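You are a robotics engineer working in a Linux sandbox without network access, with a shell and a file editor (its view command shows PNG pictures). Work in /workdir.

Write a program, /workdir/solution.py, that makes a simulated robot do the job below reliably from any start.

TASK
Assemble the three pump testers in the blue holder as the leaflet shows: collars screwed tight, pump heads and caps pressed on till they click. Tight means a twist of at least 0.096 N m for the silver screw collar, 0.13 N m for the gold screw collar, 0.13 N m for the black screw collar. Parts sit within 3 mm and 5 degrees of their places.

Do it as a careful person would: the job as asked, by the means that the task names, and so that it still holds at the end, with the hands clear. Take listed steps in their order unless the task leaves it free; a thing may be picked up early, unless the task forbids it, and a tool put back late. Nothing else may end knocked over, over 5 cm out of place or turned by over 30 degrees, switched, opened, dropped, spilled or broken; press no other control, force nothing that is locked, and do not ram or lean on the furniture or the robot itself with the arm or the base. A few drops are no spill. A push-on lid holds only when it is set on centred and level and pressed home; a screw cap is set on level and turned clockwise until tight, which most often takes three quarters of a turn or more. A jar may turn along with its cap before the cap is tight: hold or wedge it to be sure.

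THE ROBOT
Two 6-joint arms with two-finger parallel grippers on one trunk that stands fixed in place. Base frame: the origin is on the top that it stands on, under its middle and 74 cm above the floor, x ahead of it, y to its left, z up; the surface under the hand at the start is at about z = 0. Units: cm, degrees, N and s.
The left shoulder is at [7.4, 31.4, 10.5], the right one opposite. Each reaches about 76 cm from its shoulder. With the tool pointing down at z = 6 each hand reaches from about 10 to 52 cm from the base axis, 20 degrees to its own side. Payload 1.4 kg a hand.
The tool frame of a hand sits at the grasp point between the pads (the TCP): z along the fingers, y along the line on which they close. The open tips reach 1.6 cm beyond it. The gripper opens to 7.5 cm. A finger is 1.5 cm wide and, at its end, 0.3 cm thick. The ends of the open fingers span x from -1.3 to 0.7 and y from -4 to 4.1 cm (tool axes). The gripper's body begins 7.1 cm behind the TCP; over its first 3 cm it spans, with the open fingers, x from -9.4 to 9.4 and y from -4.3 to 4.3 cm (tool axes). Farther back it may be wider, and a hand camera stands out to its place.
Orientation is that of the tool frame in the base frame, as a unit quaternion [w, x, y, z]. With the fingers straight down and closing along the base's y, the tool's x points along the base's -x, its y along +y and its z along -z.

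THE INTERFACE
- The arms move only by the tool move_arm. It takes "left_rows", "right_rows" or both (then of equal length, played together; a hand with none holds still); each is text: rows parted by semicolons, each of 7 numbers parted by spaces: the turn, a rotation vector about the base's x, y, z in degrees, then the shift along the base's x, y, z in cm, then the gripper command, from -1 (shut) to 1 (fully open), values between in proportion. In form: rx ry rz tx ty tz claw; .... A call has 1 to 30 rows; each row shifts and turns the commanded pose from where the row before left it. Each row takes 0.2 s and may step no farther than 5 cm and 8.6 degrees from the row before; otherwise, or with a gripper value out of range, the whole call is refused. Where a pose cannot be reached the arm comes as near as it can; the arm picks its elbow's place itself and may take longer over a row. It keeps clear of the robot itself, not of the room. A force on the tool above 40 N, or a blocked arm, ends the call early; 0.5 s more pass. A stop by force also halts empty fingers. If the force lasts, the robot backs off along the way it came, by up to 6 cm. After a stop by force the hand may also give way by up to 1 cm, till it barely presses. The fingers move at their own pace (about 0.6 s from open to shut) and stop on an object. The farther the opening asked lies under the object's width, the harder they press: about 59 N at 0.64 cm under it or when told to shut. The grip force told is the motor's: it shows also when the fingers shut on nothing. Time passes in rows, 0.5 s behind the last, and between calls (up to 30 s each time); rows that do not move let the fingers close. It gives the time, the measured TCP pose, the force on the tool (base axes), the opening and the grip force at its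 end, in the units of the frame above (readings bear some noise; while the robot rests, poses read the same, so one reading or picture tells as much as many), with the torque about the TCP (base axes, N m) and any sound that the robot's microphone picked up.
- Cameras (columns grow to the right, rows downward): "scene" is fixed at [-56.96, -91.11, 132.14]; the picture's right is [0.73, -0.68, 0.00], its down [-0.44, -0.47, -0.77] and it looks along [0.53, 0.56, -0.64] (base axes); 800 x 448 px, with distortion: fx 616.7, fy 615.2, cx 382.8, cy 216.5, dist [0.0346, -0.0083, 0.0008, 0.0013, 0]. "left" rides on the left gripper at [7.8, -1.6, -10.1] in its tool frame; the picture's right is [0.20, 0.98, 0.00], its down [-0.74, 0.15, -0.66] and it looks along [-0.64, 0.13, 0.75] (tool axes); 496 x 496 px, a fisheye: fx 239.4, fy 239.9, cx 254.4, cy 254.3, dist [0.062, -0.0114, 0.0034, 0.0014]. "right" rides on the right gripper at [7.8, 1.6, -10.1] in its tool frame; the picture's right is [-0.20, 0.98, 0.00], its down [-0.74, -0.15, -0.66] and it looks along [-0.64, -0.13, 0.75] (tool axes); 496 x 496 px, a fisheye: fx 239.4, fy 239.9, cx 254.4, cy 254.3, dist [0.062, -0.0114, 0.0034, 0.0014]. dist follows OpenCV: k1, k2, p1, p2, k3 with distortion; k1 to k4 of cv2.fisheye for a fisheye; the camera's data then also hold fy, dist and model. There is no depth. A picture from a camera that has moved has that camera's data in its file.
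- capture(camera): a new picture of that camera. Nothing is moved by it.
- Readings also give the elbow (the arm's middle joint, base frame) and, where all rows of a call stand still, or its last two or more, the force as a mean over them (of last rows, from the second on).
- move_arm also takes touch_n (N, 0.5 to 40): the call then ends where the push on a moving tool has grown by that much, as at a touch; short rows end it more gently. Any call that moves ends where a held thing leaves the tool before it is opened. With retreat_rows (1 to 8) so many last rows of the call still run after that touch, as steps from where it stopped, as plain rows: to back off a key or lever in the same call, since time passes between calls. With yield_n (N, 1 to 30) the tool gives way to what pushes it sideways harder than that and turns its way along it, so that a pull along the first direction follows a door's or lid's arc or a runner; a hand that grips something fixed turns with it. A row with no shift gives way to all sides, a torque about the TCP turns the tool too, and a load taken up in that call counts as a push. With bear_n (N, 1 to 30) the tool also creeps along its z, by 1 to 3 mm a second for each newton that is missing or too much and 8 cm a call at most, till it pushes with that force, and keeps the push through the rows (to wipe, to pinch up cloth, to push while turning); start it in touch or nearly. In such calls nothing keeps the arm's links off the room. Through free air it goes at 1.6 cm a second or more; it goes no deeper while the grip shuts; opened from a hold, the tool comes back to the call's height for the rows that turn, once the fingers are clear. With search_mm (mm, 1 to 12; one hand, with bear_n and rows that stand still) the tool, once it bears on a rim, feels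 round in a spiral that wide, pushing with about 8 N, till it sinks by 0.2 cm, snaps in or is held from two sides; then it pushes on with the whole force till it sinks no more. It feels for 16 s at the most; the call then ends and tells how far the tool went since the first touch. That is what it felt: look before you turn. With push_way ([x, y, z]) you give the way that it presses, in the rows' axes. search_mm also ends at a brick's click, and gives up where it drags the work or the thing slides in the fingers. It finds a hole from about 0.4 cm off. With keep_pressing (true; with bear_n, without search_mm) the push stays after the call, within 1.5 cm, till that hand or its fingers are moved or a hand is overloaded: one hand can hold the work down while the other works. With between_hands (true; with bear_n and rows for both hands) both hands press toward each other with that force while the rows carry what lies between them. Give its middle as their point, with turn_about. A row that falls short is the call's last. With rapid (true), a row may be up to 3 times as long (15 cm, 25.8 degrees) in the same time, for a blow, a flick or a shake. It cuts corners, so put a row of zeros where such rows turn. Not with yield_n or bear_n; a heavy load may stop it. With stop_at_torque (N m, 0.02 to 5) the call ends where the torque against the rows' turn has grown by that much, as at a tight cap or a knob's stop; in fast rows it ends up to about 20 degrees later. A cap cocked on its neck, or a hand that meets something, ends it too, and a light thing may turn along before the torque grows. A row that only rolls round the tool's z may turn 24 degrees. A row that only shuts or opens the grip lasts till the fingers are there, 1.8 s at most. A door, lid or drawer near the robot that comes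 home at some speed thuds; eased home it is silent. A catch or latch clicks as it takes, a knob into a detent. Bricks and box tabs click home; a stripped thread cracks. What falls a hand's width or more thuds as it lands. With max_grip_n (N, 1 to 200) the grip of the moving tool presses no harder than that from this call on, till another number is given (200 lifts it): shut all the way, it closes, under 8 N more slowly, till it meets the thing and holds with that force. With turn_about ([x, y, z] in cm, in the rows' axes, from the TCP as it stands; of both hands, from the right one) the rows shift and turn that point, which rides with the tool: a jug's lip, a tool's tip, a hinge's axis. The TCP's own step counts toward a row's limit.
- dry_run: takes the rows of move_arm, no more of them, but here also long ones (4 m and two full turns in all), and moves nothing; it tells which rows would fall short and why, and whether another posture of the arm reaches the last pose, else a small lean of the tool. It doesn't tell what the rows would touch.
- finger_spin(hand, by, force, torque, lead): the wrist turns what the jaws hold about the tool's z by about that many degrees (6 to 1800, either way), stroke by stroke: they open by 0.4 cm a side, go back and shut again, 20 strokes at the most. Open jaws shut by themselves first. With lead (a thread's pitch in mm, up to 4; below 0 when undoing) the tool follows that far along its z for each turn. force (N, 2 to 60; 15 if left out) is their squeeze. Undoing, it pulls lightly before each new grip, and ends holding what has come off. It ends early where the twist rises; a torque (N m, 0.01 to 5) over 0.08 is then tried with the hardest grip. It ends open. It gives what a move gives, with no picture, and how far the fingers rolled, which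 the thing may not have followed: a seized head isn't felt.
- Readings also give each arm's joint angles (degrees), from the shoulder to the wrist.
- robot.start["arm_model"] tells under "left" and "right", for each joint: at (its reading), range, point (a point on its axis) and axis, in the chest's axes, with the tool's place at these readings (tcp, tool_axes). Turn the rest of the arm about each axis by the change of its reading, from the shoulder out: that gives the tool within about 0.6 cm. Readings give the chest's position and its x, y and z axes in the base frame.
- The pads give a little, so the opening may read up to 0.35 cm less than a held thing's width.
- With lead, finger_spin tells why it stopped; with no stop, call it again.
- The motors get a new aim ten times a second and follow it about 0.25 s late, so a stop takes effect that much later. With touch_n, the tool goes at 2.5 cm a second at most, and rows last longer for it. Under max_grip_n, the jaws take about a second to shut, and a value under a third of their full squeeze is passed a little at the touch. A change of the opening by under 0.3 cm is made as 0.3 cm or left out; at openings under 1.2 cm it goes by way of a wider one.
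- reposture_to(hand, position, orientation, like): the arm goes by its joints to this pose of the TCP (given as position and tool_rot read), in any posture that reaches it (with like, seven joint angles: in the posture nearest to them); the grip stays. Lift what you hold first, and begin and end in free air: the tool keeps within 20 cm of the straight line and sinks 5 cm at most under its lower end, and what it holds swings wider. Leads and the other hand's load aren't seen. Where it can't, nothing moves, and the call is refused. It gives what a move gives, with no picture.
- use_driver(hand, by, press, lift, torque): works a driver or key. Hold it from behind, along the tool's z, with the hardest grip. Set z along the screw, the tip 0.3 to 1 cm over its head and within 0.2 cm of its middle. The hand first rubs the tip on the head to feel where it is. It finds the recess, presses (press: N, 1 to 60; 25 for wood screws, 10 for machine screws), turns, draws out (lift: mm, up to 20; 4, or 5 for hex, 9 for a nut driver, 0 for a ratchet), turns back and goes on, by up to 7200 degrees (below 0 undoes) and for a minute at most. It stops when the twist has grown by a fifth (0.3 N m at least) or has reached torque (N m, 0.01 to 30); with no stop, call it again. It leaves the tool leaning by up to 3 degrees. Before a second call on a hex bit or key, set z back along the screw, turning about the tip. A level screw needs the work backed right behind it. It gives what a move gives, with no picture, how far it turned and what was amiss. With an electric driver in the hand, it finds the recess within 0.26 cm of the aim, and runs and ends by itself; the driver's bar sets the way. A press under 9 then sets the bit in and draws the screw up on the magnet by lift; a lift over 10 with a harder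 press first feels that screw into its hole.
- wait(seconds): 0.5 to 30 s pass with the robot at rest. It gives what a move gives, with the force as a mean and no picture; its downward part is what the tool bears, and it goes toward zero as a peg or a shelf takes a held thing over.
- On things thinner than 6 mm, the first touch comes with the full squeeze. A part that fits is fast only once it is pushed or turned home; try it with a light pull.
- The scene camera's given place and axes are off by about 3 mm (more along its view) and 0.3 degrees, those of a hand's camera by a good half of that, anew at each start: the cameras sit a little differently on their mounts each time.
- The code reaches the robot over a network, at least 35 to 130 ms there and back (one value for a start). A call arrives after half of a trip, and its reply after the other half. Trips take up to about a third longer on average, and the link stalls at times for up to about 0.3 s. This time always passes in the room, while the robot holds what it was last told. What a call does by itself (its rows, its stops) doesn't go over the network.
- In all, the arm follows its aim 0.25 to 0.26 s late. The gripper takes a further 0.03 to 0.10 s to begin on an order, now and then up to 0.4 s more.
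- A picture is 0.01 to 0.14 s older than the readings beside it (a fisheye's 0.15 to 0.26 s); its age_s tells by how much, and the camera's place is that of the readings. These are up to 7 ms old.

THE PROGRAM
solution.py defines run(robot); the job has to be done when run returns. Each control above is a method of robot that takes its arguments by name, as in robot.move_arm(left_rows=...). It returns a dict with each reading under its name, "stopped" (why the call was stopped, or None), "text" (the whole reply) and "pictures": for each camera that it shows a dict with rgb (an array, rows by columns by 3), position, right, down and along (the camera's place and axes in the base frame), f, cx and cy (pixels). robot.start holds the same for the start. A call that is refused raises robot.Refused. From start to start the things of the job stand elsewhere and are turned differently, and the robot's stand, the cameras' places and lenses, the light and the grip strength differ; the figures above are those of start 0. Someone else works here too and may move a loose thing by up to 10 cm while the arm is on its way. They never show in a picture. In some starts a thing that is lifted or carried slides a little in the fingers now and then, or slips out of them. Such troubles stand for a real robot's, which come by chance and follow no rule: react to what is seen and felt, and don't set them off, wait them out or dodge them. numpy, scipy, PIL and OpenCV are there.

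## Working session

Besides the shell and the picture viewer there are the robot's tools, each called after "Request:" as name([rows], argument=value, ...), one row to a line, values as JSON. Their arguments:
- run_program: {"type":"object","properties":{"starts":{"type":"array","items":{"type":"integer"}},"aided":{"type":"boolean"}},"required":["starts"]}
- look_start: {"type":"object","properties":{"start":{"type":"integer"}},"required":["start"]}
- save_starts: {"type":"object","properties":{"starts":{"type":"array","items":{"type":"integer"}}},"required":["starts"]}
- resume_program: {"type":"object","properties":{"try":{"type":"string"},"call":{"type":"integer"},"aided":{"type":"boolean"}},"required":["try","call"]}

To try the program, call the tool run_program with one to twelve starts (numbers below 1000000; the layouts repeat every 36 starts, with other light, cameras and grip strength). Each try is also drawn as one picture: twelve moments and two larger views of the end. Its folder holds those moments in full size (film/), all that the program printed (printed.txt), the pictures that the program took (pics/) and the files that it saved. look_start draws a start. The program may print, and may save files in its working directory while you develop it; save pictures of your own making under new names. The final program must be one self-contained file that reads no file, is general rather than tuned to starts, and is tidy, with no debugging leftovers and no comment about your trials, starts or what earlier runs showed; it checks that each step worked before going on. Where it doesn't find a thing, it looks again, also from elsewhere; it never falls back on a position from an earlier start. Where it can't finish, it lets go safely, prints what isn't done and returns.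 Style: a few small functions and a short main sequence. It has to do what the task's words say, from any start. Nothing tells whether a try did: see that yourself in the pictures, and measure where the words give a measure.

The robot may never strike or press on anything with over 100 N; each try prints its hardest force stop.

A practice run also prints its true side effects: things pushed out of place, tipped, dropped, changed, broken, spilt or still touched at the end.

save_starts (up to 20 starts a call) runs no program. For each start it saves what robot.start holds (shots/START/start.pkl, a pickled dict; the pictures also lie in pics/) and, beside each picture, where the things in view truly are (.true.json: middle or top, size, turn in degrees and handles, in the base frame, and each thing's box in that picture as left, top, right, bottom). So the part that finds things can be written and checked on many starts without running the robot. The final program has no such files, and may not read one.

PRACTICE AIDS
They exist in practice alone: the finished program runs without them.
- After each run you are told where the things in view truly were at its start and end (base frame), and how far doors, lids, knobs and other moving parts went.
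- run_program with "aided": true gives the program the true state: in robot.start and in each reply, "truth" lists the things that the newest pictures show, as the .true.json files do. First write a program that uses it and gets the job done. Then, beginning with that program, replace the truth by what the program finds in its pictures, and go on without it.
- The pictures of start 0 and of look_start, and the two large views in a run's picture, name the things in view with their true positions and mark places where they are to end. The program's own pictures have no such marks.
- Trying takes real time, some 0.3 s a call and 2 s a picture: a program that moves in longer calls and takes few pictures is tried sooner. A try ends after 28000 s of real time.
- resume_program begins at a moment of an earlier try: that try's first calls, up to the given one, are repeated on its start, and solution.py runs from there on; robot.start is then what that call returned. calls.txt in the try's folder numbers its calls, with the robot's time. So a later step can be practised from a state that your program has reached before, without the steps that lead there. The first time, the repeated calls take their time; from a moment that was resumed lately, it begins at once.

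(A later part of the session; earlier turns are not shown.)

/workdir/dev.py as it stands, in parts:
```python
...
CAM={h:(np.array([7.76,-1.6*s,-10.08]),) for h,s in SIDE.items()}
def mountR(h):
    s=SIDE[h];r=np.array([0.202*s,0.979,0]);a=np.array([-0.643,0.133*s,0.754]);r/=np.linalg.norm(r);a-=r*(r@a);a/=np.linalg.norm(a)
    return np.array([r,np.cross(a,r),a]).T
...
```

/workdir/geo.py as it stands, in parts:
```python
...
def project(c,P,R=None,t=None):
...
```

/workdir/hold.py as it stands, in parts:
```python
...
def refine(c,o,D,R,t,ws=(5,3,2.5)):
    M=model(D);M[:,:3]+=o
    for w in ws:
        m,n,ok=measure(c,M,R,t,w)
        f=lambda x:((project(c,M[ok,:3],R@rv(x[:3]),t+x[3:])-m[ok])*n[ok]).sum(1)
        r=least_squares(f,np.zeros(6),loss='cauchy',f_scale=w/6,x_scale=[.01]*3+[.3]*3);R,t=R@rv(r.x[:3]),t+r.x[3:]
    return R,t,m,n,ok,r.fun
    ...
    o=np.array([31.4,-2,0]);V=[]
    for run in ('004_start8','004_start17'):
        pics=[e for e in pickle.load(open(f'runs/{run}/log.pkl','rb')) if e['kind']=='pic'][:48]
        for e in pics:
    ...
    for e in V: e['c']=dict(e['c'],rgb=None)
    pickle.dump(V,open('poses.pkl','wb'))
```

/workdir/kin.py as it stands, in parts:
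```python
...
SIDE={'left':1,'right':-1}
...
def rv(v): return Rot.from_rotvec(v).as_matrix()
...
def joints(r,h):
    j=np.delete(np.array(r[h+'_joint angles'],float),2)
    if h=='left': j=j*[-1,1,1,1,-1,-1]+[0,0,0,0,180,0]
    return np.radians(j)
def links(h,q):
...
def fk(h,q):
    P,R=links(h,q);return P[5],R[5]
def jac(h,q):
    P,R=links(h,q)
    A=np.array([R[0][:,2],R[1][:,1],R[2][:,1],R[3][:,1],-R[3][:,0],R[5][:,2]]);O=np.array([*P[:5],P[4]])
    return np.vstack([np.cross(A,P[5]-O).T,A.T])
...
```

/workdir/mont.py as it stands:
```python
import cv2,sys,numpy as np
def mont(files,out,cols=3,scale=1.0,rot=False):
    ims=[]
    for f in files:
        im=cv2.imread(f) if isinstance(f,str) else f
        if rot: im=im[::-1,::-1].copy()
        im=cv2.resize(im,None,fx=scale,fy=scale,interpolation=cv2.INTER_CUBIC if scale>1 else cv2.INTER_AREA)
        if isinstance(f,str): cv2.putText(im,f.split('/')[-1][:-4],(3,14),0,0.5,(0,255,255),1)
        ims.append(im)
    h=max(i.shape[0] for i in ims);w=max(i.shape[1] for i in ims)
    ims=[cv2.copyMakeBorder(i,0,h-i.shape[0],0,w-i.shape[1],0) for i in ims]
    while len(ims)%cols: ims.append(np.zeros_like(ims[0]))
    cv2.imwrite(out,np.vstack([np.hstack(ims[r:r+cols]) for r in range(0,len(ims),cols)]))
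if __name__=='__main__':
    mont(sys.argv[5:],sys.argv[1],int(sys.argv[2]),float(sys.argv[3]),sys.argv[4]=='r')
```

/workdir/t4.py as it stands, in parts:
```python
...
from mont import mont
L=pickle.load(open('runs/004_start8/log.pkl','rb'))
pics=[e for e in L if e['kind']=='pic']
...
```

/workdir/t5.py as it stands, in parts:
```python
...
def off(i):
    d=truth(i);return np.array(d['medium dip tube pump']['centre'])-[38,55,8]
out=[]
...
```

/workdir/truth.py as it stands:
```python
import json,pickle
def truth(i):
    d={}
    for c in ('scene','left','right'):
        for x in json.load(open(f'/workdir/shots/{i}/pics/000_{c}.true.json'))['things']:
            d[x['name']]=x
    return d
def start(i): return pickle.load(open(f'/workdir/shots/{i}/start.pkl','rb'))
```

View /workdir/v/a.png

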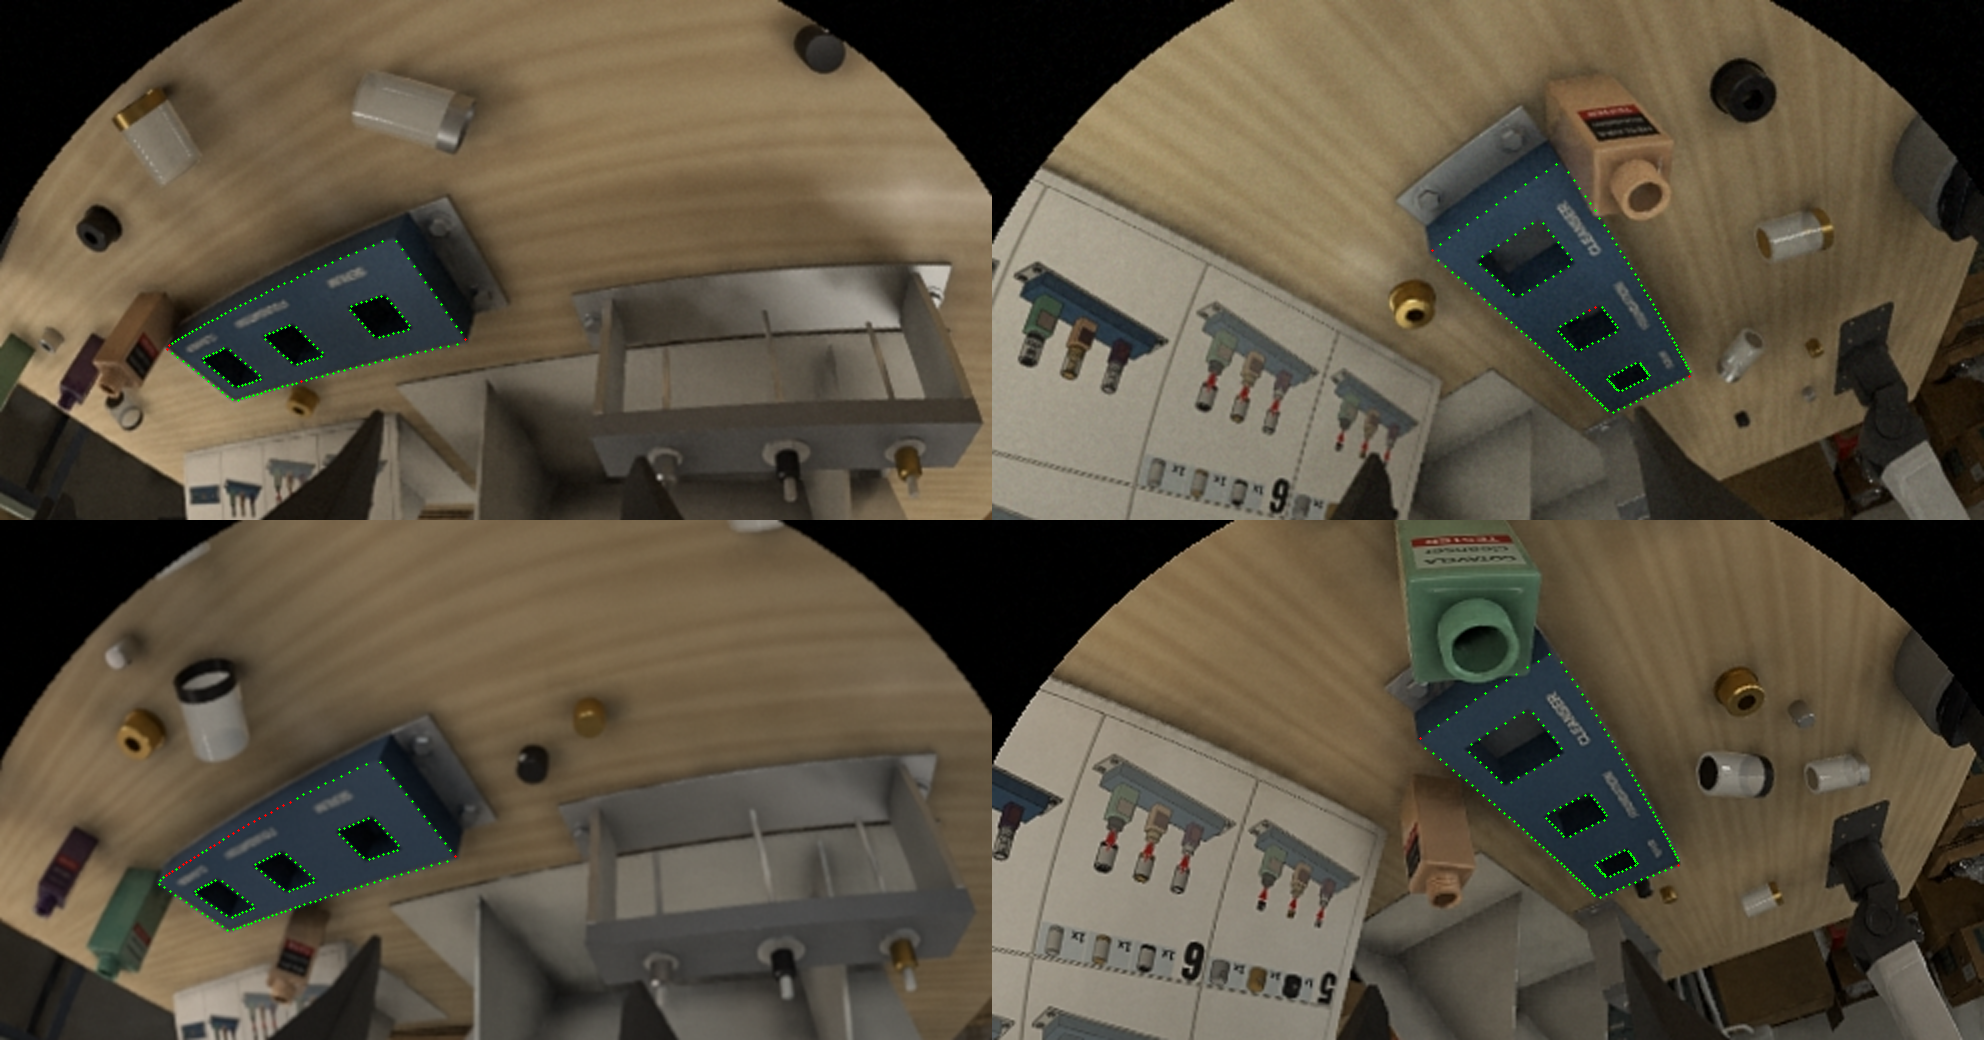

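```bash
cd /workdir; cat > cal1.py <<'E'
from hold import *
D=np.array([-4.87,3.66,-13.005,13.02,3.3,3.08,3.577,4.282,0,0.3])
V=pickle.load(open('poses.pkl','rb'));o=np.array([31.4,-2,0])
def grav(h,q):
    P,R=links(h,q);J=jac(h,q);A=J[3:].T;O=[*P[:5],P[4]]
    ms=[(1,1.5,(P[1]+P[2])/2),(2,1.0,(P[2]+P[3])/2),(3,.45,P[3]+R[3]@[5,0,-6]),(4,.35,P[4]),(5,.55,P[4]+R[5]@[0.5,0,7])]
    return np.array([sum(np.cross(x-O[j],[0,0,-9.8*m])@A[j] for k,m,x in ms if k>=j) for j in range(6)])/100
def pred(e,x):
    h=e['h'];q=e['q']+x[:6]+x[6:12]*e['g']+x[12:18]*e['s']+x[24:30]*e['q0']
    p,R=fk(h,q);return rv(x[33:36])@R@mountR(h)@rv(x[18:21]),p+R@(CAM[h][0]+x[21:24])+x[30:33]
for run in ('004_start8','004_start17'):
  pics=[e for e in pickle.load(open(f'runs/{run}/log.pkl','rb')) if e['kind']=='pic'][:48]
  for e,p in zip([e for e in V if e['run']==run],pics): e['c']=p['c']
  for h in SIDE:
    E=[e for e in V if e['run']==run and e['h']==h]
    for e in E: e['q']=joints(e['r'],h);e['g']=grav(h,e['q']);e['s']=np.sign(e['qc']-e['q']);e['q0']=e['q']-np.radians([0,0,100,60,90,0])
    def fit(sig,loss='linear'):
        def res(x):
            x=x*sig;return np.array([np.r_[np.degrees(lg(e['R']@pred(e,x)[0].T))/0.15,(e['t']-pred(e,x)[1])/0.08] for e in E])
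        r=least_squares(lambda x:np.r_[res(x).ravel(),x],np.zeros(36),loss=loss,f_scale=3)
        return r.x*sig,res(r.x)*np.repeat([.15,.08],3)
    base=np.zeros(36);base[:6]=.06;base[18:21]=.003;base[21:24]=.17;base[30:33]=.5
    x,_=fit(base,'cauchy')
    for e in E:
        R,t=pred(e,x);e['R'],e['t'],_,_,ok,r=refine(e['c'],o,D,R,t,(8,5,3,2.5,2.5))
        if ok.sum()<150: print('bad',ok.sum())
    for name,add in (('off',{}),('off+grav',{6:.01}),('off+grav+play',{6:.01,12:.01}),('+scale',{6:.01,24:.02}),('all',{6:.01,12:.01,24:.02})):
        sig=base.copy()
        for k,v in add.items(): sig[k:k+6]=v
        x,r=fit(sig,'soft_l1');print(run,h,name,'rms',np.sqrt((r**2).mean(0)).round(2))
    print(np.degrees(x[:18]).reshape(3,6).round(2),x[24:30],np.degrees(x[18:21]),x[21:24],x[30:33])
for e in V: e['c']=dict(e['c'],rgb=None)
pickle.dump(V,open('poses2.pkl','wb'))
E
time python3 cal1.py
```

```text
004_start8 left off rms [0.19 0.17 0.18 0.1  0.07 0.11]
004_start8 left off+grav rms [0.17 0.17 0.19 0.1  0.06 0.1 ]
004_start8 left off+grav+play rms [0.15 0.16 0.19 0.1  0.06 0.1 ]
004_start8 left +scale rms [0.15 0.2  0.17 0.09 0.06 0.1 ]
004_start8 left all rms [0.12 0.18 0.17 0.08 0.07 0.09]
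[[ 0.52 -0.47 -1.62  1.73  0.17 -0.5 ]
 [ 0.    0.14  0.32  0.36  0.04 -0.04]
 [-0.05  0.07  0.12  0.01 -0.01 -0.01]] [ 0.004 -0.017 -0.007  0.005  0.005 -0.001] [-0.211  0.148  0.158] [-0.037 -0.099 -0.035] [ 0.204 -0.019 -0.058]
004_start8 right off rms [0.27 0.29 0.2  0.12 0.08 0.12]
004_start8 right off+grav rms [0.19 0.28 0.21 0.12 0.06 0.11]
004_start8 right off+grav+play rms [0.19 0.27 0.14 0.13 0.07 0.1 ]
004_start8 right +scale rms [0.18 0.25 0.2  0.1  0.07 0.1 ]
004_start8 right all rms [0.18 0.24 0.14 0.11 0.07 0.09]
[[ 0.34 -0.41 -3.05  3.21  2.42  0.63]
 [-0.    0.18  0.62  0.42  0.03  0.1 ]
 [-0.09 -0.05  0.02 -0.07  0.04 -0.05]] [ 0.003 -0.008  0.003  0.022  0.008 -0.001] [-0.187  0.105  0.144] [-0.133 -0.192 -0.018] [ 1.007  0.265 -0.114]
004_start17 left off rms [0.59 2.49 0.26 1.25 0.27 0.42]
004_start17 left off+grav rms [0.52 2.46 0.23 1.23 0.26 0.44]
004_start17 left off+grav+play rms [0.52 2.42 0.24 1.23 0.26 0.45]
004_start17 left +scale rms [0.51 2.44 0.24 1.24 0.26 0.43]
004_start17 left all rms [0.49 2.4  0.25 1.24 0.25 0.45]
[[-0.1  -1.81 -0.09 -0.25 -1.88  1.21]
 [-0.    0.29  0.27  0.75 -0.19 -0.01]
 [-0.1   0.09  0.07  0.08 -0.01 -0.04]] [ 0.003 -0.032 -0.009  0.005  0.011  0.001] [-0.128  0.277  0.29 ] [ 0.024 -0.134 -0.322] [ 0.15  -0.41  -0.069]
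004_start17 right off rms [0.79 0.36 0.71 0.63 0.16 0.75]
004_start17 right off+grav rms [0.76 0.33 0.69 0.63 0.15 0.76]
004_start17 right off+grav+play rms [0.77 0.35 0.67 0.63 0.15 0.75]
004_start17 right +scale rms [0.76 0.33 0.7  0.63 0.15 0.75]
004_start17 right all rms [0.77 0.34 0.67 0.63 0.15 0.75]
[[-0.5   0.15  1.09 -1.63 -1.46  0.61]
 [ 0.   -0.02 -0.15  0.22 -0.2   0.02]
 [-0.13  0.05 -0.04 -0.08 -0.05  0.02]] [ 0.001  0.013  0.01   0.011  0.005 -0.   ] [-0.071  0.163  0.109] [ 0.317  0.148 -0.403] [-0.803 -0.217  0.051]
real	0m45.897s
user	0m45.990s
sys	0m0.084s
```

```bash
cd /workdir; cat > t6.py <<'E'
from dev import *
exec(open('cal1.py').read().split('def pred')[0].split('V=pickle')[1].split('\n',1)[1])
L=pickle.load(open('runs/004_start8/log.pkl','rb'))
M=[e for e in L if e['kind']=='move']
k=[i for i,e in enumerate(M) if np.linalg.norm(fk(e['h'],e['qc'])[0]-[30,8,17])<0.01][0]
for e in M[k:k+49:1]:
    r=e['r'];q=joints(r,'left');tau=jac('left',q).T@np.r_[np.array(r['left_contact_force'])/100,r['left_moment']]
    if (M.index(e) if 0 else [id(x) for x in M].index(id(e)))-k<34: print((fk('left',e['qc'])[0]-[30,8,17]).round(1),(np.array(r['left_position'])-[30,8,17]).round(2),np.degrees(e['qc']-q).round(1),tau.round(2))
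for run in ('004_start8','004_start17'):
  M=[e for e in pickle.load(open(f'runs/{run}/log.pkl','rb')) if e['kind']=='move']
  for h in SIDE:
    E=[e for e in M if e['h']==h][:26];q=np.array([joints(e['r'],h) for e in E]);qc=np.array([e['qc'] for e in E]);d=np.degrees(qc-q)[1:];s=np.diff(q,axis=0);g=np.array([grav(h,x) for x in q])[1:]
    for j in range(6):
        ok=abs(s[:,j])>0.03;A=np.c_[np.ones(25),np.sign(s[:,j]),g[:,j],np.sign(s[:,j])*abs(g[:,j])][ok];x=np.linalg.lstsq(A,d[ok,j],rcond=1e-3)[0];print(run,h,j,x.round(2),np.std(A@x-d[ok,j]).round(2),abs(g[:,j]).mean().round(1))
E
python3 t6.py
```

```text
[-0.  0. -0.] [-0.17  0.16  0.2 ] [-0.2  0.7 -0.2 -0.2 -0.4 -0.3] [ 0.21 -0.43 -0.43 -0.03 -0.08  0.05]
[ 0.2 -0.   0. ] [-0.12  0.14  0.06] [ 0.1  0.8 -0.4 -0.2 -0.2 -0.1] [ 0.26 -0.26 -0.18  0.06 -0.12  0.1 ]
[ 0.4  0.  -0. ] [-0.03  0.13 -0.1 ] [ 0.2  0.7 -0.7 -0.1 -0.1  0.2] [ 0.14  0.19  0.54  0.4  -0.06  0.08]
[ 0.6 -0.  -0. ] [ 0.06  0.21 -0.11] [ 0.3  1.  -1.  -0.2 -0.   0.4] [ 0.    0.1   0.78  0.68  0.02 -0.03]
[0.8 0.  0. ] [ 0.29  0.2  -0.25] [ 0.3  0.7 -1.  -0.2 -0.   0.3] [-0.43  0.4   1.55  1.15  0.23 -0.1 ]
[ 1.  0. -0.] [ 0.53  0.26 -0.2 ] [ 0.2  0.7 -1.  -0.2  0.1  0.4] [-0.17  0.55  1.37  0.91  0.1  -0.05]
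[ 1.2 -0.  -0. ] [ 0.76  0.3  -0.26] [ 0.2  0.6 -1.1 -0.2  0.3  0.4] [-0.19  0.04  0.81  0.8   0.09 -0.09]
[ 1.  0. -0.] [ 0.73  0.27 -0.24] [ 0.   0.4 -0.7 -0.2  0.1  0.2] [ 0.08  0.32  0.85  0.58 -0.04 -0.01]
[0.8 0.  0. ] [ 0.67  0.19 -0.24] [-0.   0.1 -0.4 -0.2  0.1 -0.1] [ 0.08 -0.14  0.03  0.16 -0.07  0.01]
[ 0.6 -0.  -0. ] [ 0.53  0.05 -0.24] [ 0.  -0.2 -0.1 -0.2 -0.  -0.2] [ 0.24 -0.04 -0.02  0.06 -0.12  0.07]
[ 0.4  0.  -0. ] [ 0.38 -0.06 -0.28] [ 0.  -0.5 -0.  -0.1 -0.1 -0.1] [ 0.1  -0.46 -1.12 -0.67 -0.04  0.08]
[ 0.2 -0.   0. ] [ 0.18 -0.16 -0.2 ] [ 0.2 -0.5  0.2 -0.1 -0.2 -0.1] [ 0.3  -0.41 -1.35 -0.92 -0.14  0.12]
[-0.  0. -0.] [ 0.01 -0.26 -0.2 ] [ 0.2 -0.8  0.4 -0.  -0.3 -0.1] [ 0.15 -0.25 -1.49 -1.18 -0.04  0.02]
[-0.2  0.  -0. ] [-0.17 -0.13 -0.2 ] [ 0.  -0.6  0.2 -0.  -0.4 -0.3] [ 0.25 -0.37 -1.13 -0.74 -0.11  0.06]
[-0.4  0.  -0. ] [-0.37 -0.13 -0.23] [ 0.  -0.6  0.1  0.  -0.3 -0.2] [ 0.11 -0.41 -1.08 -0.67 -0.06  0.08]
[-0.2  0.  -0. ] [-0.31 -0.06 -0.26] [ 0.1 -0.3 -0.2 -0.  -0.3 -0.1] [ 0.13  0.06  0.09  0.09 -0.04  0.01]
[-0.  0. -0.] [-0.26 -0.03 -0.26] [ 0.3  0.  -0.5 -0.  -0.2  0.2] [ 0.06  0.67  1.48  0.94 -0.01 -0.03]
[ 0.   0.2 -0. ] [-0.24  0.01 -0.24] [ 0.5 -0.3 -0.2 -0.  -0.   0.4] [ 0.19 -0.08  0.03  0.07 -0.07  0.01]
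[-0.   0.4 -0. ] [-0.24  0.02 -0.23] [ 0.8 -0.5  0.1  0.   0.1  0.7] [-0.1  -0.22 -0.48 -0.29  0.08 -0.06]
[-0.   0.6 -0. ] [-0.03  0.29 -0.19] [ 0.5 -0.7  0.3  0.   0.2  0.6] [ 0.03 -0.35 -1.7  -1.27  0.01 -0.06]
[ 0.   0.8 -0. ] [-0.05  0.42 -0.12] [ 0.7 -0.7  0.5 -0.   0.4  0.7] [-0.26 -0.12 -1.13 -0.97  0.16 -0.07]
[0. 1. 0.] [-0.03  0.71 -0.01] [ 0.6 -0.4  0.3  0.   0.5  0.7] [-0.2  -0.13 -1.1  -0.91  0.06 -0.08]
[-0.   1.2 -0. ] [ 0.02  0.97 -0.01] [ 0.5 -0.4  0.3  0.   0.7  0.7] [-0.04 -0.31 -1.28 -0.96  0.01 -0.06]
[0. 1. 0.] [ 0.    0.91 -0.04] [ 0.3 -0.1  0.   0.   0.5  0.4] [ 0.27  0.11  0.19  0.07 -0.16  0.01]
[ 0.   0.8 -0. ] [-0.05  0.85 -0.02] [ 0.2  0.2 -0.2 -0.   0.4  0.1] [ 0.03 -0.21  0.03  0.19 -0.07  0.03]
[-0.   0.6 -0. ] [-0.09  0.8  -0.04] [-0.   0.5 -0.5 -0.1  0.3 -0. ] [ 0.03  0.36  0.38  0.1  -0.03  0.05]
[-0.   0.4 -0. ] [-0.23  0.6  -0.04] [ 0.1  0.7 -0.6  0.   0.1 -0.1] [-0.03  0.62  1.47  0.89  0.01  0.07]
[ 0.   0.2 -0. ] [-0.2   0.41 -0.06] [ 0.1  0.5 -0.6 -0.  -0.  -0.2] [ 0.24  0.54  1.45  0.96 -0.13  0.08]
[-0.  0. -0.] [-0.19  0.25 -0.14] [-0.1  0.5 -0.7 -0.  -0.1 -0.3] [ 0.26  0.6   1.65  1.07 -0.1   0.08]
[ 0.  -0.2 -0. ] [-0.24  0.11 -0.17] [-0.2  0.6 -0.8 -0.1 -0.3 -0.4] [-0.05  0.59  1.44  0.93  0.02  0.04]
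[ 0.  -0.4  0. ] [-0.24 -0.07 -0.14] [-0.2  0.7 -0.9 -0.1 -0.4 -0.4] [ 0.22  0.03  0.68  0.68 -0.1   0.09]
[ 0.  -0.2 -0. ] [-0.21 -0.05 -0.1 ] [-0.   0.4 -0.6 -0.1 -0.3 -0.2] [ 0.16  0.42  1.42  0.98 -0.07  0.07]
[-0.  0. -0.] [-0.21 -0.02 -0.14] [ 0.2  0.1 -0.4 -0.  -0.2 -0. ] [ 0.12  0.34  0.55  0.27 -0.02  0.03]
[-0.   0.   0.2] [-0.17 -0.05 -0.02] [ 0.2  0.2 -0.7  0.4 -0.2 -0. ] [ 0.15  0.74  1.42  0.75 -0.08  0.07]
004_start8 left 0 [0.1 0.2 0.  0. ] 0.43 0.0
004_start8 left 1 [0.09 0.2  0.   0.06] 0.26 3.0
004_start8 left 2 [-0.73  1.8   0.13 -0.26] 0.33 5.0
004_start8 left 3 [ 0.27  0.44 -0.48  0.13] 0.22 0.8
004_start8 left 4 [ 0.12  0.8   0.83 -0.71] 0.29 0.1
004_start8 left 5 [ 0.01  0.33 -7.08 -6.24] 0.29 0.0
004_start8 right 0 [-0.02  0.19  0.    0.  ] 0.28 0.0
004_start8 right 1 [ 0.13  0.3  -0.01  0.03] 0.22 2.6
004_start8 right 2 [ 1.23  0.57 -0.25 -0.03] 0.35 5.0
004_start8 right 3 [ 0.21  0.79 -0.28 -0.29] 0.33 0.8
004_start8 right 4 [-0.04  0.66 -0.01 -1.65] 0.26 0.1
004_start8 right 5 [-0.07  0.28  3.87  6.82] 0.22 0.0
004_start17 left 0 [0.18 0.24 0.   0.  ] 0.3 0.0
004_start17 left 1 [-0.05  0.09  0.01  0.11] 0.24 3.0
004_start17 left 2 [-3.15  2.34  0.63 -0.37] 0.27 5.0
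004_start17 left 3 [ 0.26  0.7  -0.51 -0.16] 0.26 0.8
004_start17 left 4 [ 0.16  0.57  0.7  -0.58] 0.28 0.1
004_start17 left 5 [ 0.12  0.38 -1.42 -6.39] 0.28 0.0
004_start17 right 0 [0.01 0.19 0.   0.  ] 0.23 0.0
004_start17 right 1 [-0.02  0.15 -0.01  0.1 ] 0.19 2.6
004_start17 right 2 [-1.3   1.41  0.27 -0.17] 0.25 5.0
004_start17 right 3 [ 0.28 -0.01 -0.43  0.46] 0.2 0.8
004_start17 right 4 [ 0.02  0.53 -0.3   0.33] 0.2 0.1
004_start17 right 5 [  0.05   0.56   6.77 -12.04] 0.23 0.0
```

```bash
cd /workdir; cat > t7.py <<'E'
from dev import *
from truth import *
from mont import mont
V=pickle.load(open('poses2.pkl','rb'))
for run in ('004_start8','004_start17'):
  pics=[e for e in pickle.load(open(f'runs/{run}/log.pkl','rb')) if e['kind']=='pic'][:48]
  for e,p in zip([e for e in V if e['run']==run],pics): e['c']=p['c']
def side(c,R,t,p,z0,z1,w=3,s=50):
    d=np.r_[p[:2]-t[:2],0];d/=np.linalg.norm(d);r=np.cross(d,[0,0,1])
    Z,U=np.meshgrid(np.arange(z1,z0,-1/s),np.arange(-w,w,1/s),indexing='ij')
    uv=project(c,np.r_[p[:2],0]+U[...,None]*r+Z[...,None]*[0,0,1],R,t).astype(np.float32)
    im=cv2.remap(c['rgb'],uv[...,0],uv[...,1],cv2.INTER_CUBIC)[...,::-1];im=(255*(im/255)**.7).astype(np.uint8)
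    for z in range(int(np.ceil(z0)),int(z1)+1): y=int((z1-z)*s);cv2.line(im,(0,y),(12,y),(0,255,255));cv2.putText(im,str(z),(13,y+4),0,.4,(0,255,255))
    for u in np.arange(-w,w): x=int((u+w)*s);cv2.line(im,(x,0),(x,8),(0,255,255))
    return im
if __name__=='__main__':
  ims=[]
  for n,z0,z1,zc in (('short dip tube pump',7,14.5,12),('medium dip tube pump',7,14.5,12),('long dip tube pump',7,14.5,12),('serum tester bottle',3.5,11,8),('foundation tester bottle',4.5,12,9),('cleanser tester bottle',5.5,13,10),('gold screw collar',-2.5,5,1),('black screw collar',-2.5,5,1),('gold pump head',-2.5,5,1),('black rimmed cap',-2.5,5,1),('gold rimmed cap',-2.5,5,1),('silver rimmed cap',-2.5,5,1)):
    C=[]
    for e in V:
        p=np.r_[truth(int(e['run'][9:]))[n]['centre'][:2],zc];u=project(e['c'],p,e['R'],e['t'])
        if u[1]<200 and np.hypot(*(u-254))<215: C.append((np.linalg.norm(p-e['t']),len(C),e,p))
    d,_,e,p=min(C);im=side(e['c'],e['R'],e['t'],p,z0,z1);cv2.putText(im,'d%.0f el%.0f'%(d,np.degrees(np.arcsin((e['t'][2]-zc)/d))),(150,20),0,.5,(0,0,255));ims.append(im)
  mont(ims,'v/a.png',6,1)
E
python3 t7.py
```

```text
(no output)
```

View /workdir/v/a.png

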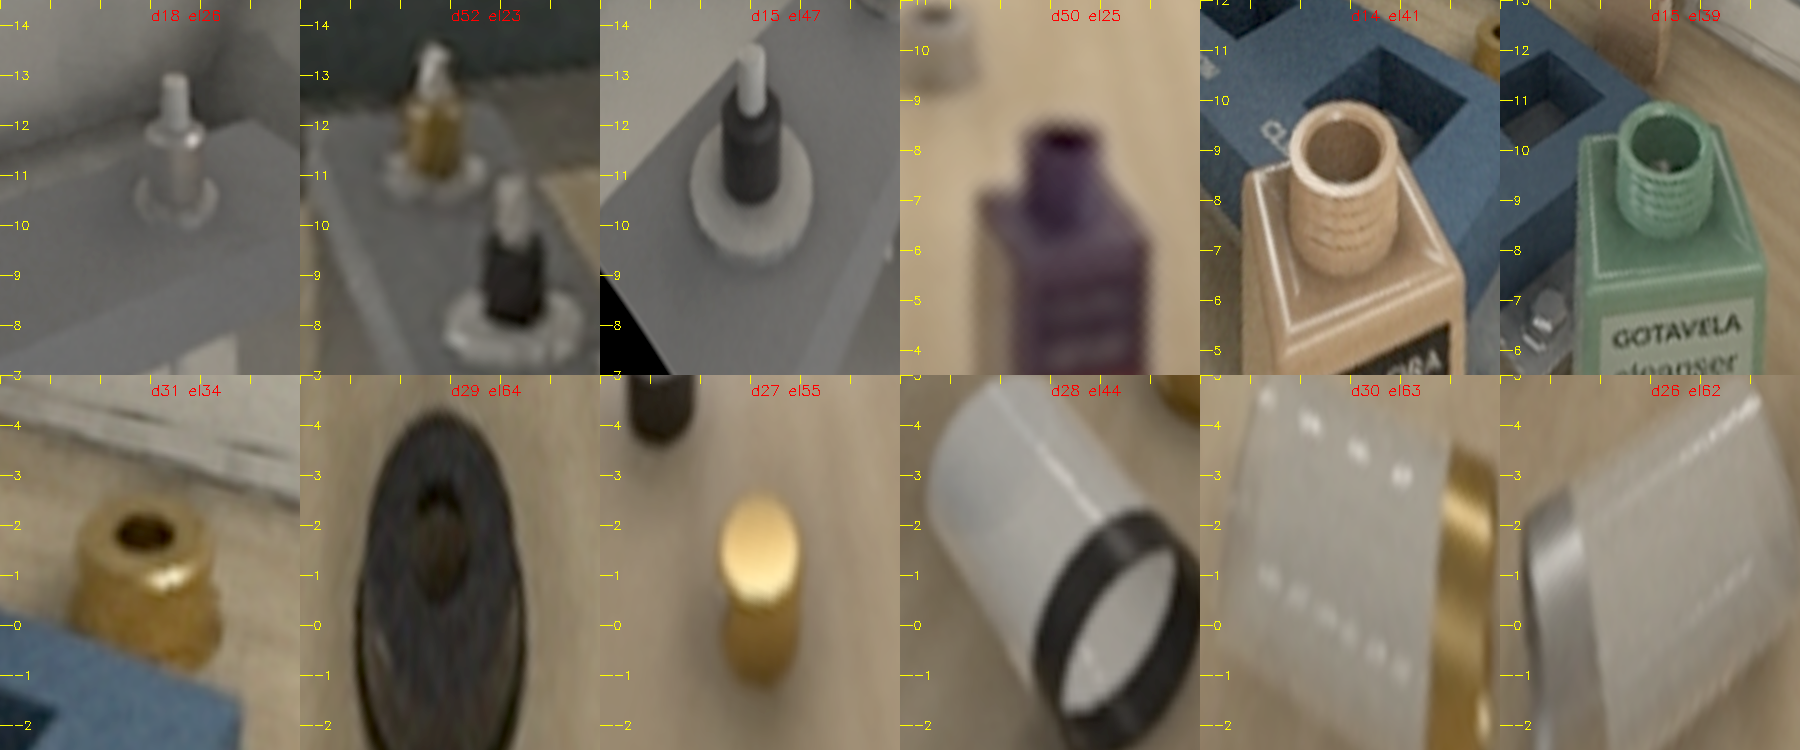

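```bash
cd /workdir; cat > t8.py <<'E'
from dev import *
from mont import mont
pics=[e for e in pickle.load(open('runs/004_start8/log.pkl','rb')) if e['kind']=='pic']
def grid(c,R,t,o,a,b,ar,br,s=60):
    B,A=np.meshgrid(np.arange(br[0],br[1],1/s),np.arange(ar[0],ar[1],1/s),indexing='ij')
    uv=project(c,np.array(o)+A[...,None]*np.array(a)+B[...,None]*np.array(b),R,t).astype(np.float32)
    im=cv2.remap(c['rgb'],uv[...,0],uv[...,1],cv2.INTER_CUBIC)[...,::-1];im=(255*(im/255)**.55).astype(np.uint8)
    for u in range(ar[0],ar[1]):
        for v in range(br[0],br[1]): cv2.circle(im,((u-ar[0])*s,(v-br[0])*s),2 if u*v else 3,(0,255,255) if u*v else (0,0,255),-1)
    return im
ims=[]
for i,h,mo in ((55,'left',[-.037,-.1,-.035]),(50,'right',[-.13,-.19,-.02])):
    c=pics[i]['c'];t=CAM[h][0]+mo;R=mountR(h)@rv(np.radians([-.2,.12,.15]))
    ims.append(grid(c,R,t,[0,3.75*SIDE[h],0],[1,0,0],[0,0,1],(-7,3),(-8,3),45))
    ims.append(grid(c,R,t,[0.5,0,0],[0,1,0],[0,0,1],(-8,8),(-8,3),45))
im=np.vstack([np.hstack(ims[:2]),np.hstack(ims[2:])])
off={'left':np.radians([.52,-.47+.3,-1.62+1.5,1.73,.17,-.5]),'right':np.radians([.34,-.41,-3.05+2.5,3.21+.6,2.42,.63])}
s=[]
for i in (58,54):
    e=pics[i];p,R=fk('left',joints(e['r'],'left')+off['left']);pr,Rr=fk('right',joints(e['r'],'right')+off['right'])
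    s.append(grid(e['c'],R.T@Rr@mountR('right'),R.T@(pr+Rr@CAM['right'][0]-p),[0,0,0] if i==58 else [-4,0,0],[1,0,0] if i==58 else [0,1,0],[0,0,1],(-12,12),(-14,4),27))
s=np.vstack(s);s=cv2.resize(s,(s.shape[1],im.shape[0]))
cv2.imwrite('v/a.png',np.hstack([im,s]))
E
python3 t8.py
```

```text
(no output)
```

View /workdir/v/a.png

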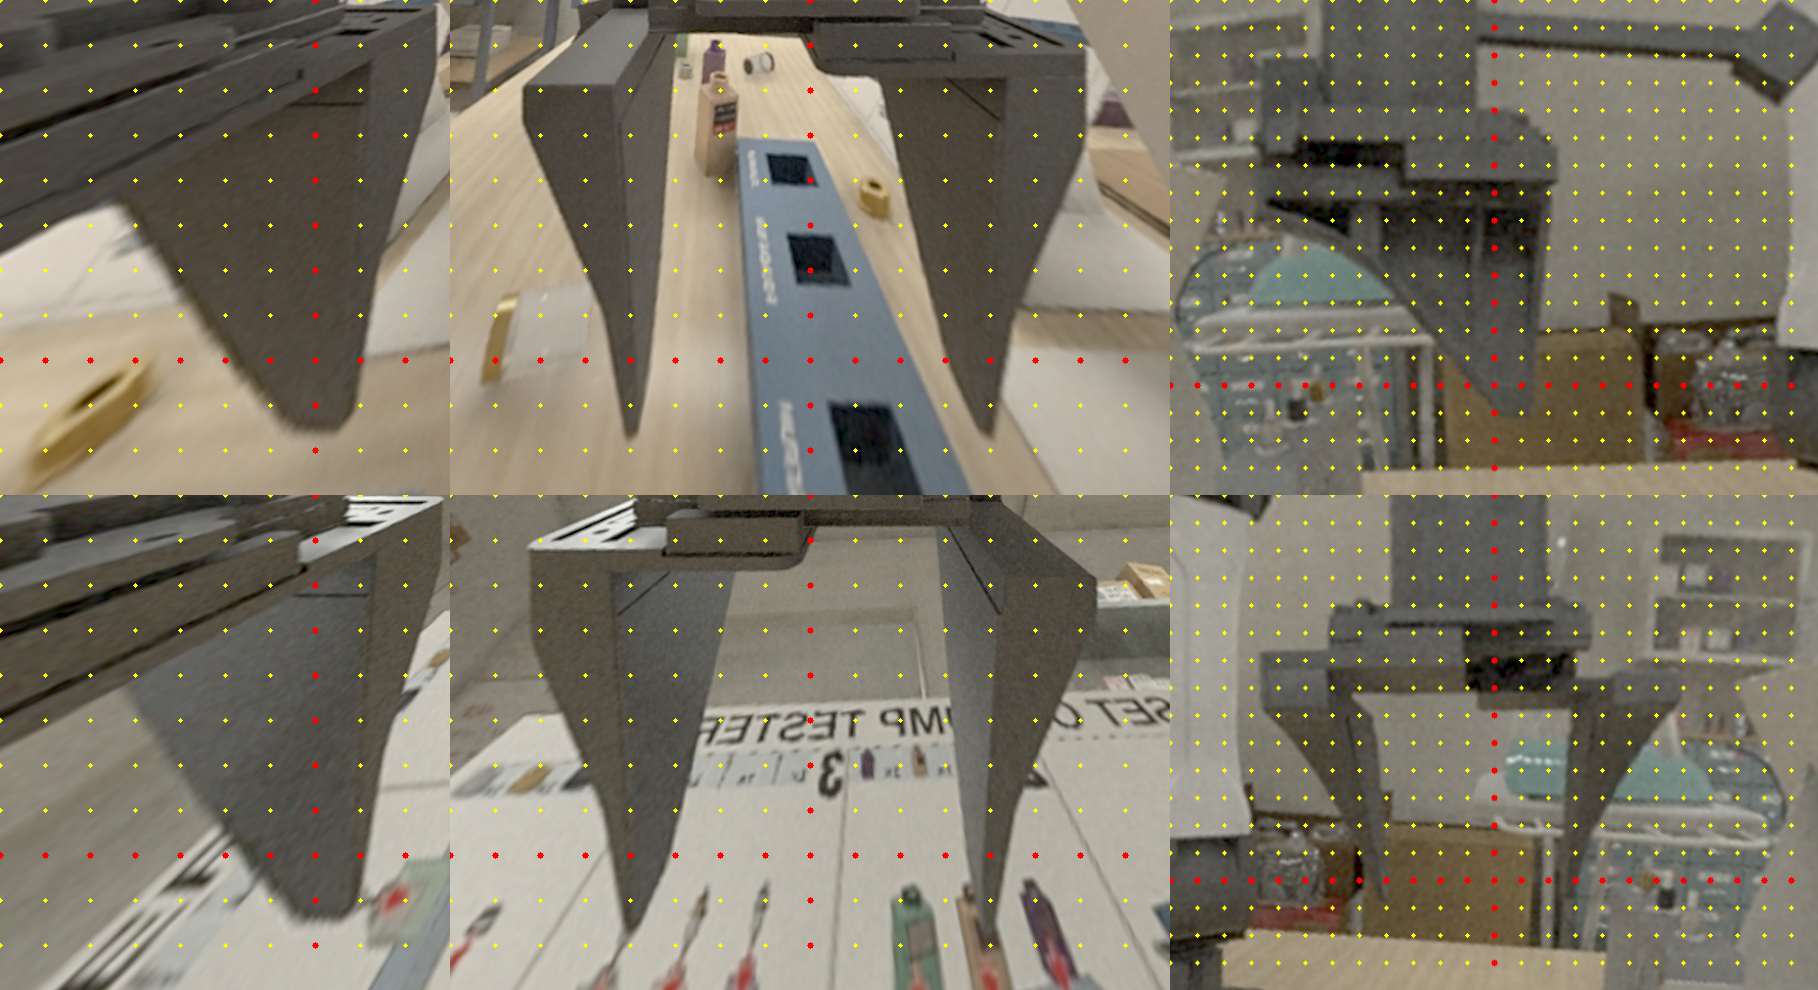

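```bash
cd /workdir; cat > t9.py <<'E'
from t7 import *
import itertools
def box(lo,hi):
    C=np.array(list(itertools.product(*zip(lo,hi))),float)
    return [(C[i],C[j]) for i in range(8) for j in range(i) if bin(i^j).count('1')==1]
def poly(*P): P=np.array(P,float);return list(zip(P,np.roll(P,1,0)))
def wire(o,lf):
    W=box([35.8,40,9.2],[40.2,58,10.7])+box([35,37.5,0],[41,60.5,.3])+box([35.8,40,0],[40.2,40.8,10])+box([26.75,2.7,0],[35.25,33.3,.3])
    W+=poly([60.2,20,0],[60.2,62,0],[46.8,62,26.5],[46.8,20,26.5])+poly([60.2,20,0],[60.2,62,0],[41,62,0],[41,20,0])
    for y in (28.4,53.6): W+=poly([43.5,y,0],[60,y,0],[49.5,y,21])
    W=[(a+o,b+o) for a,b in W]
    if lf:
        Rz=rot(2,np.radians(lf['yaw']+90));c=np.r_[lf['centre'][:2],0]
        W+=[(c+Rz@a,c+Rz@b) for a,b in poly([-9.6,-21,0],[-9.6,21,0],[3.8,21,26.5],[3.8,-21,26.5])+poly([-9.6,-21,0],[-9.6,21,0],[9.6,21,0],[9.6,-21,0])]
    W+=box([-5,-5,0],[5,5,10])+[(np.array([0,0,10.]),np.array([-20,0,55.]))]+box([2.4,20,0],[9.6,40,.5])+box([2.4,-40,0],[9.6,-20,.5])
    return W
def draw(c,W,R=None,t=None,k=1.5):
    im=cv2.resize(c['rgb'][...,::-1],None,fx=k,fy=k,interpolation=cv2.INTER_CUBIC);im=(255*(im/255)**.75).astype(np.uint8)
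    for a,b in W:
        u=project(c,a+(b-a)*np.linspace(0,1,20)[:,None],R,t)
        if abs(u).max()<3000: cv2.polylines(im,[((u+.5)*k-.5).round().astype(np.int32)],False,(0,255,255),1)
    return im
ims=[]
for i in (10,4):
    d=truth(i);o=np.array(d['medium dip tube pump']['centre'])-[38,55,8];ims.append(draw(start(i)['pictures']['scene'],wire(o,d['tester leaflet']),k=1.5)[:,:1000])
e=V[0];ims.append(draw(e['c'],wire(np.array([-.2,-20,0]),truth(8)['tester leaflet']),e['R'],e['t'],2)[:672])
i=9;d=truth(i);o=np.array(d['medium dip tube pump']['centre'])-[38,55,8];ims.append(draw(start(i)['pictures']['scene'],wire(o,d['tester leaflet']),k=1.5)[:,:1000])
mont(ims,'v/a.png',2,1)
E
python3 t9.py
```

```text
(no output)
```

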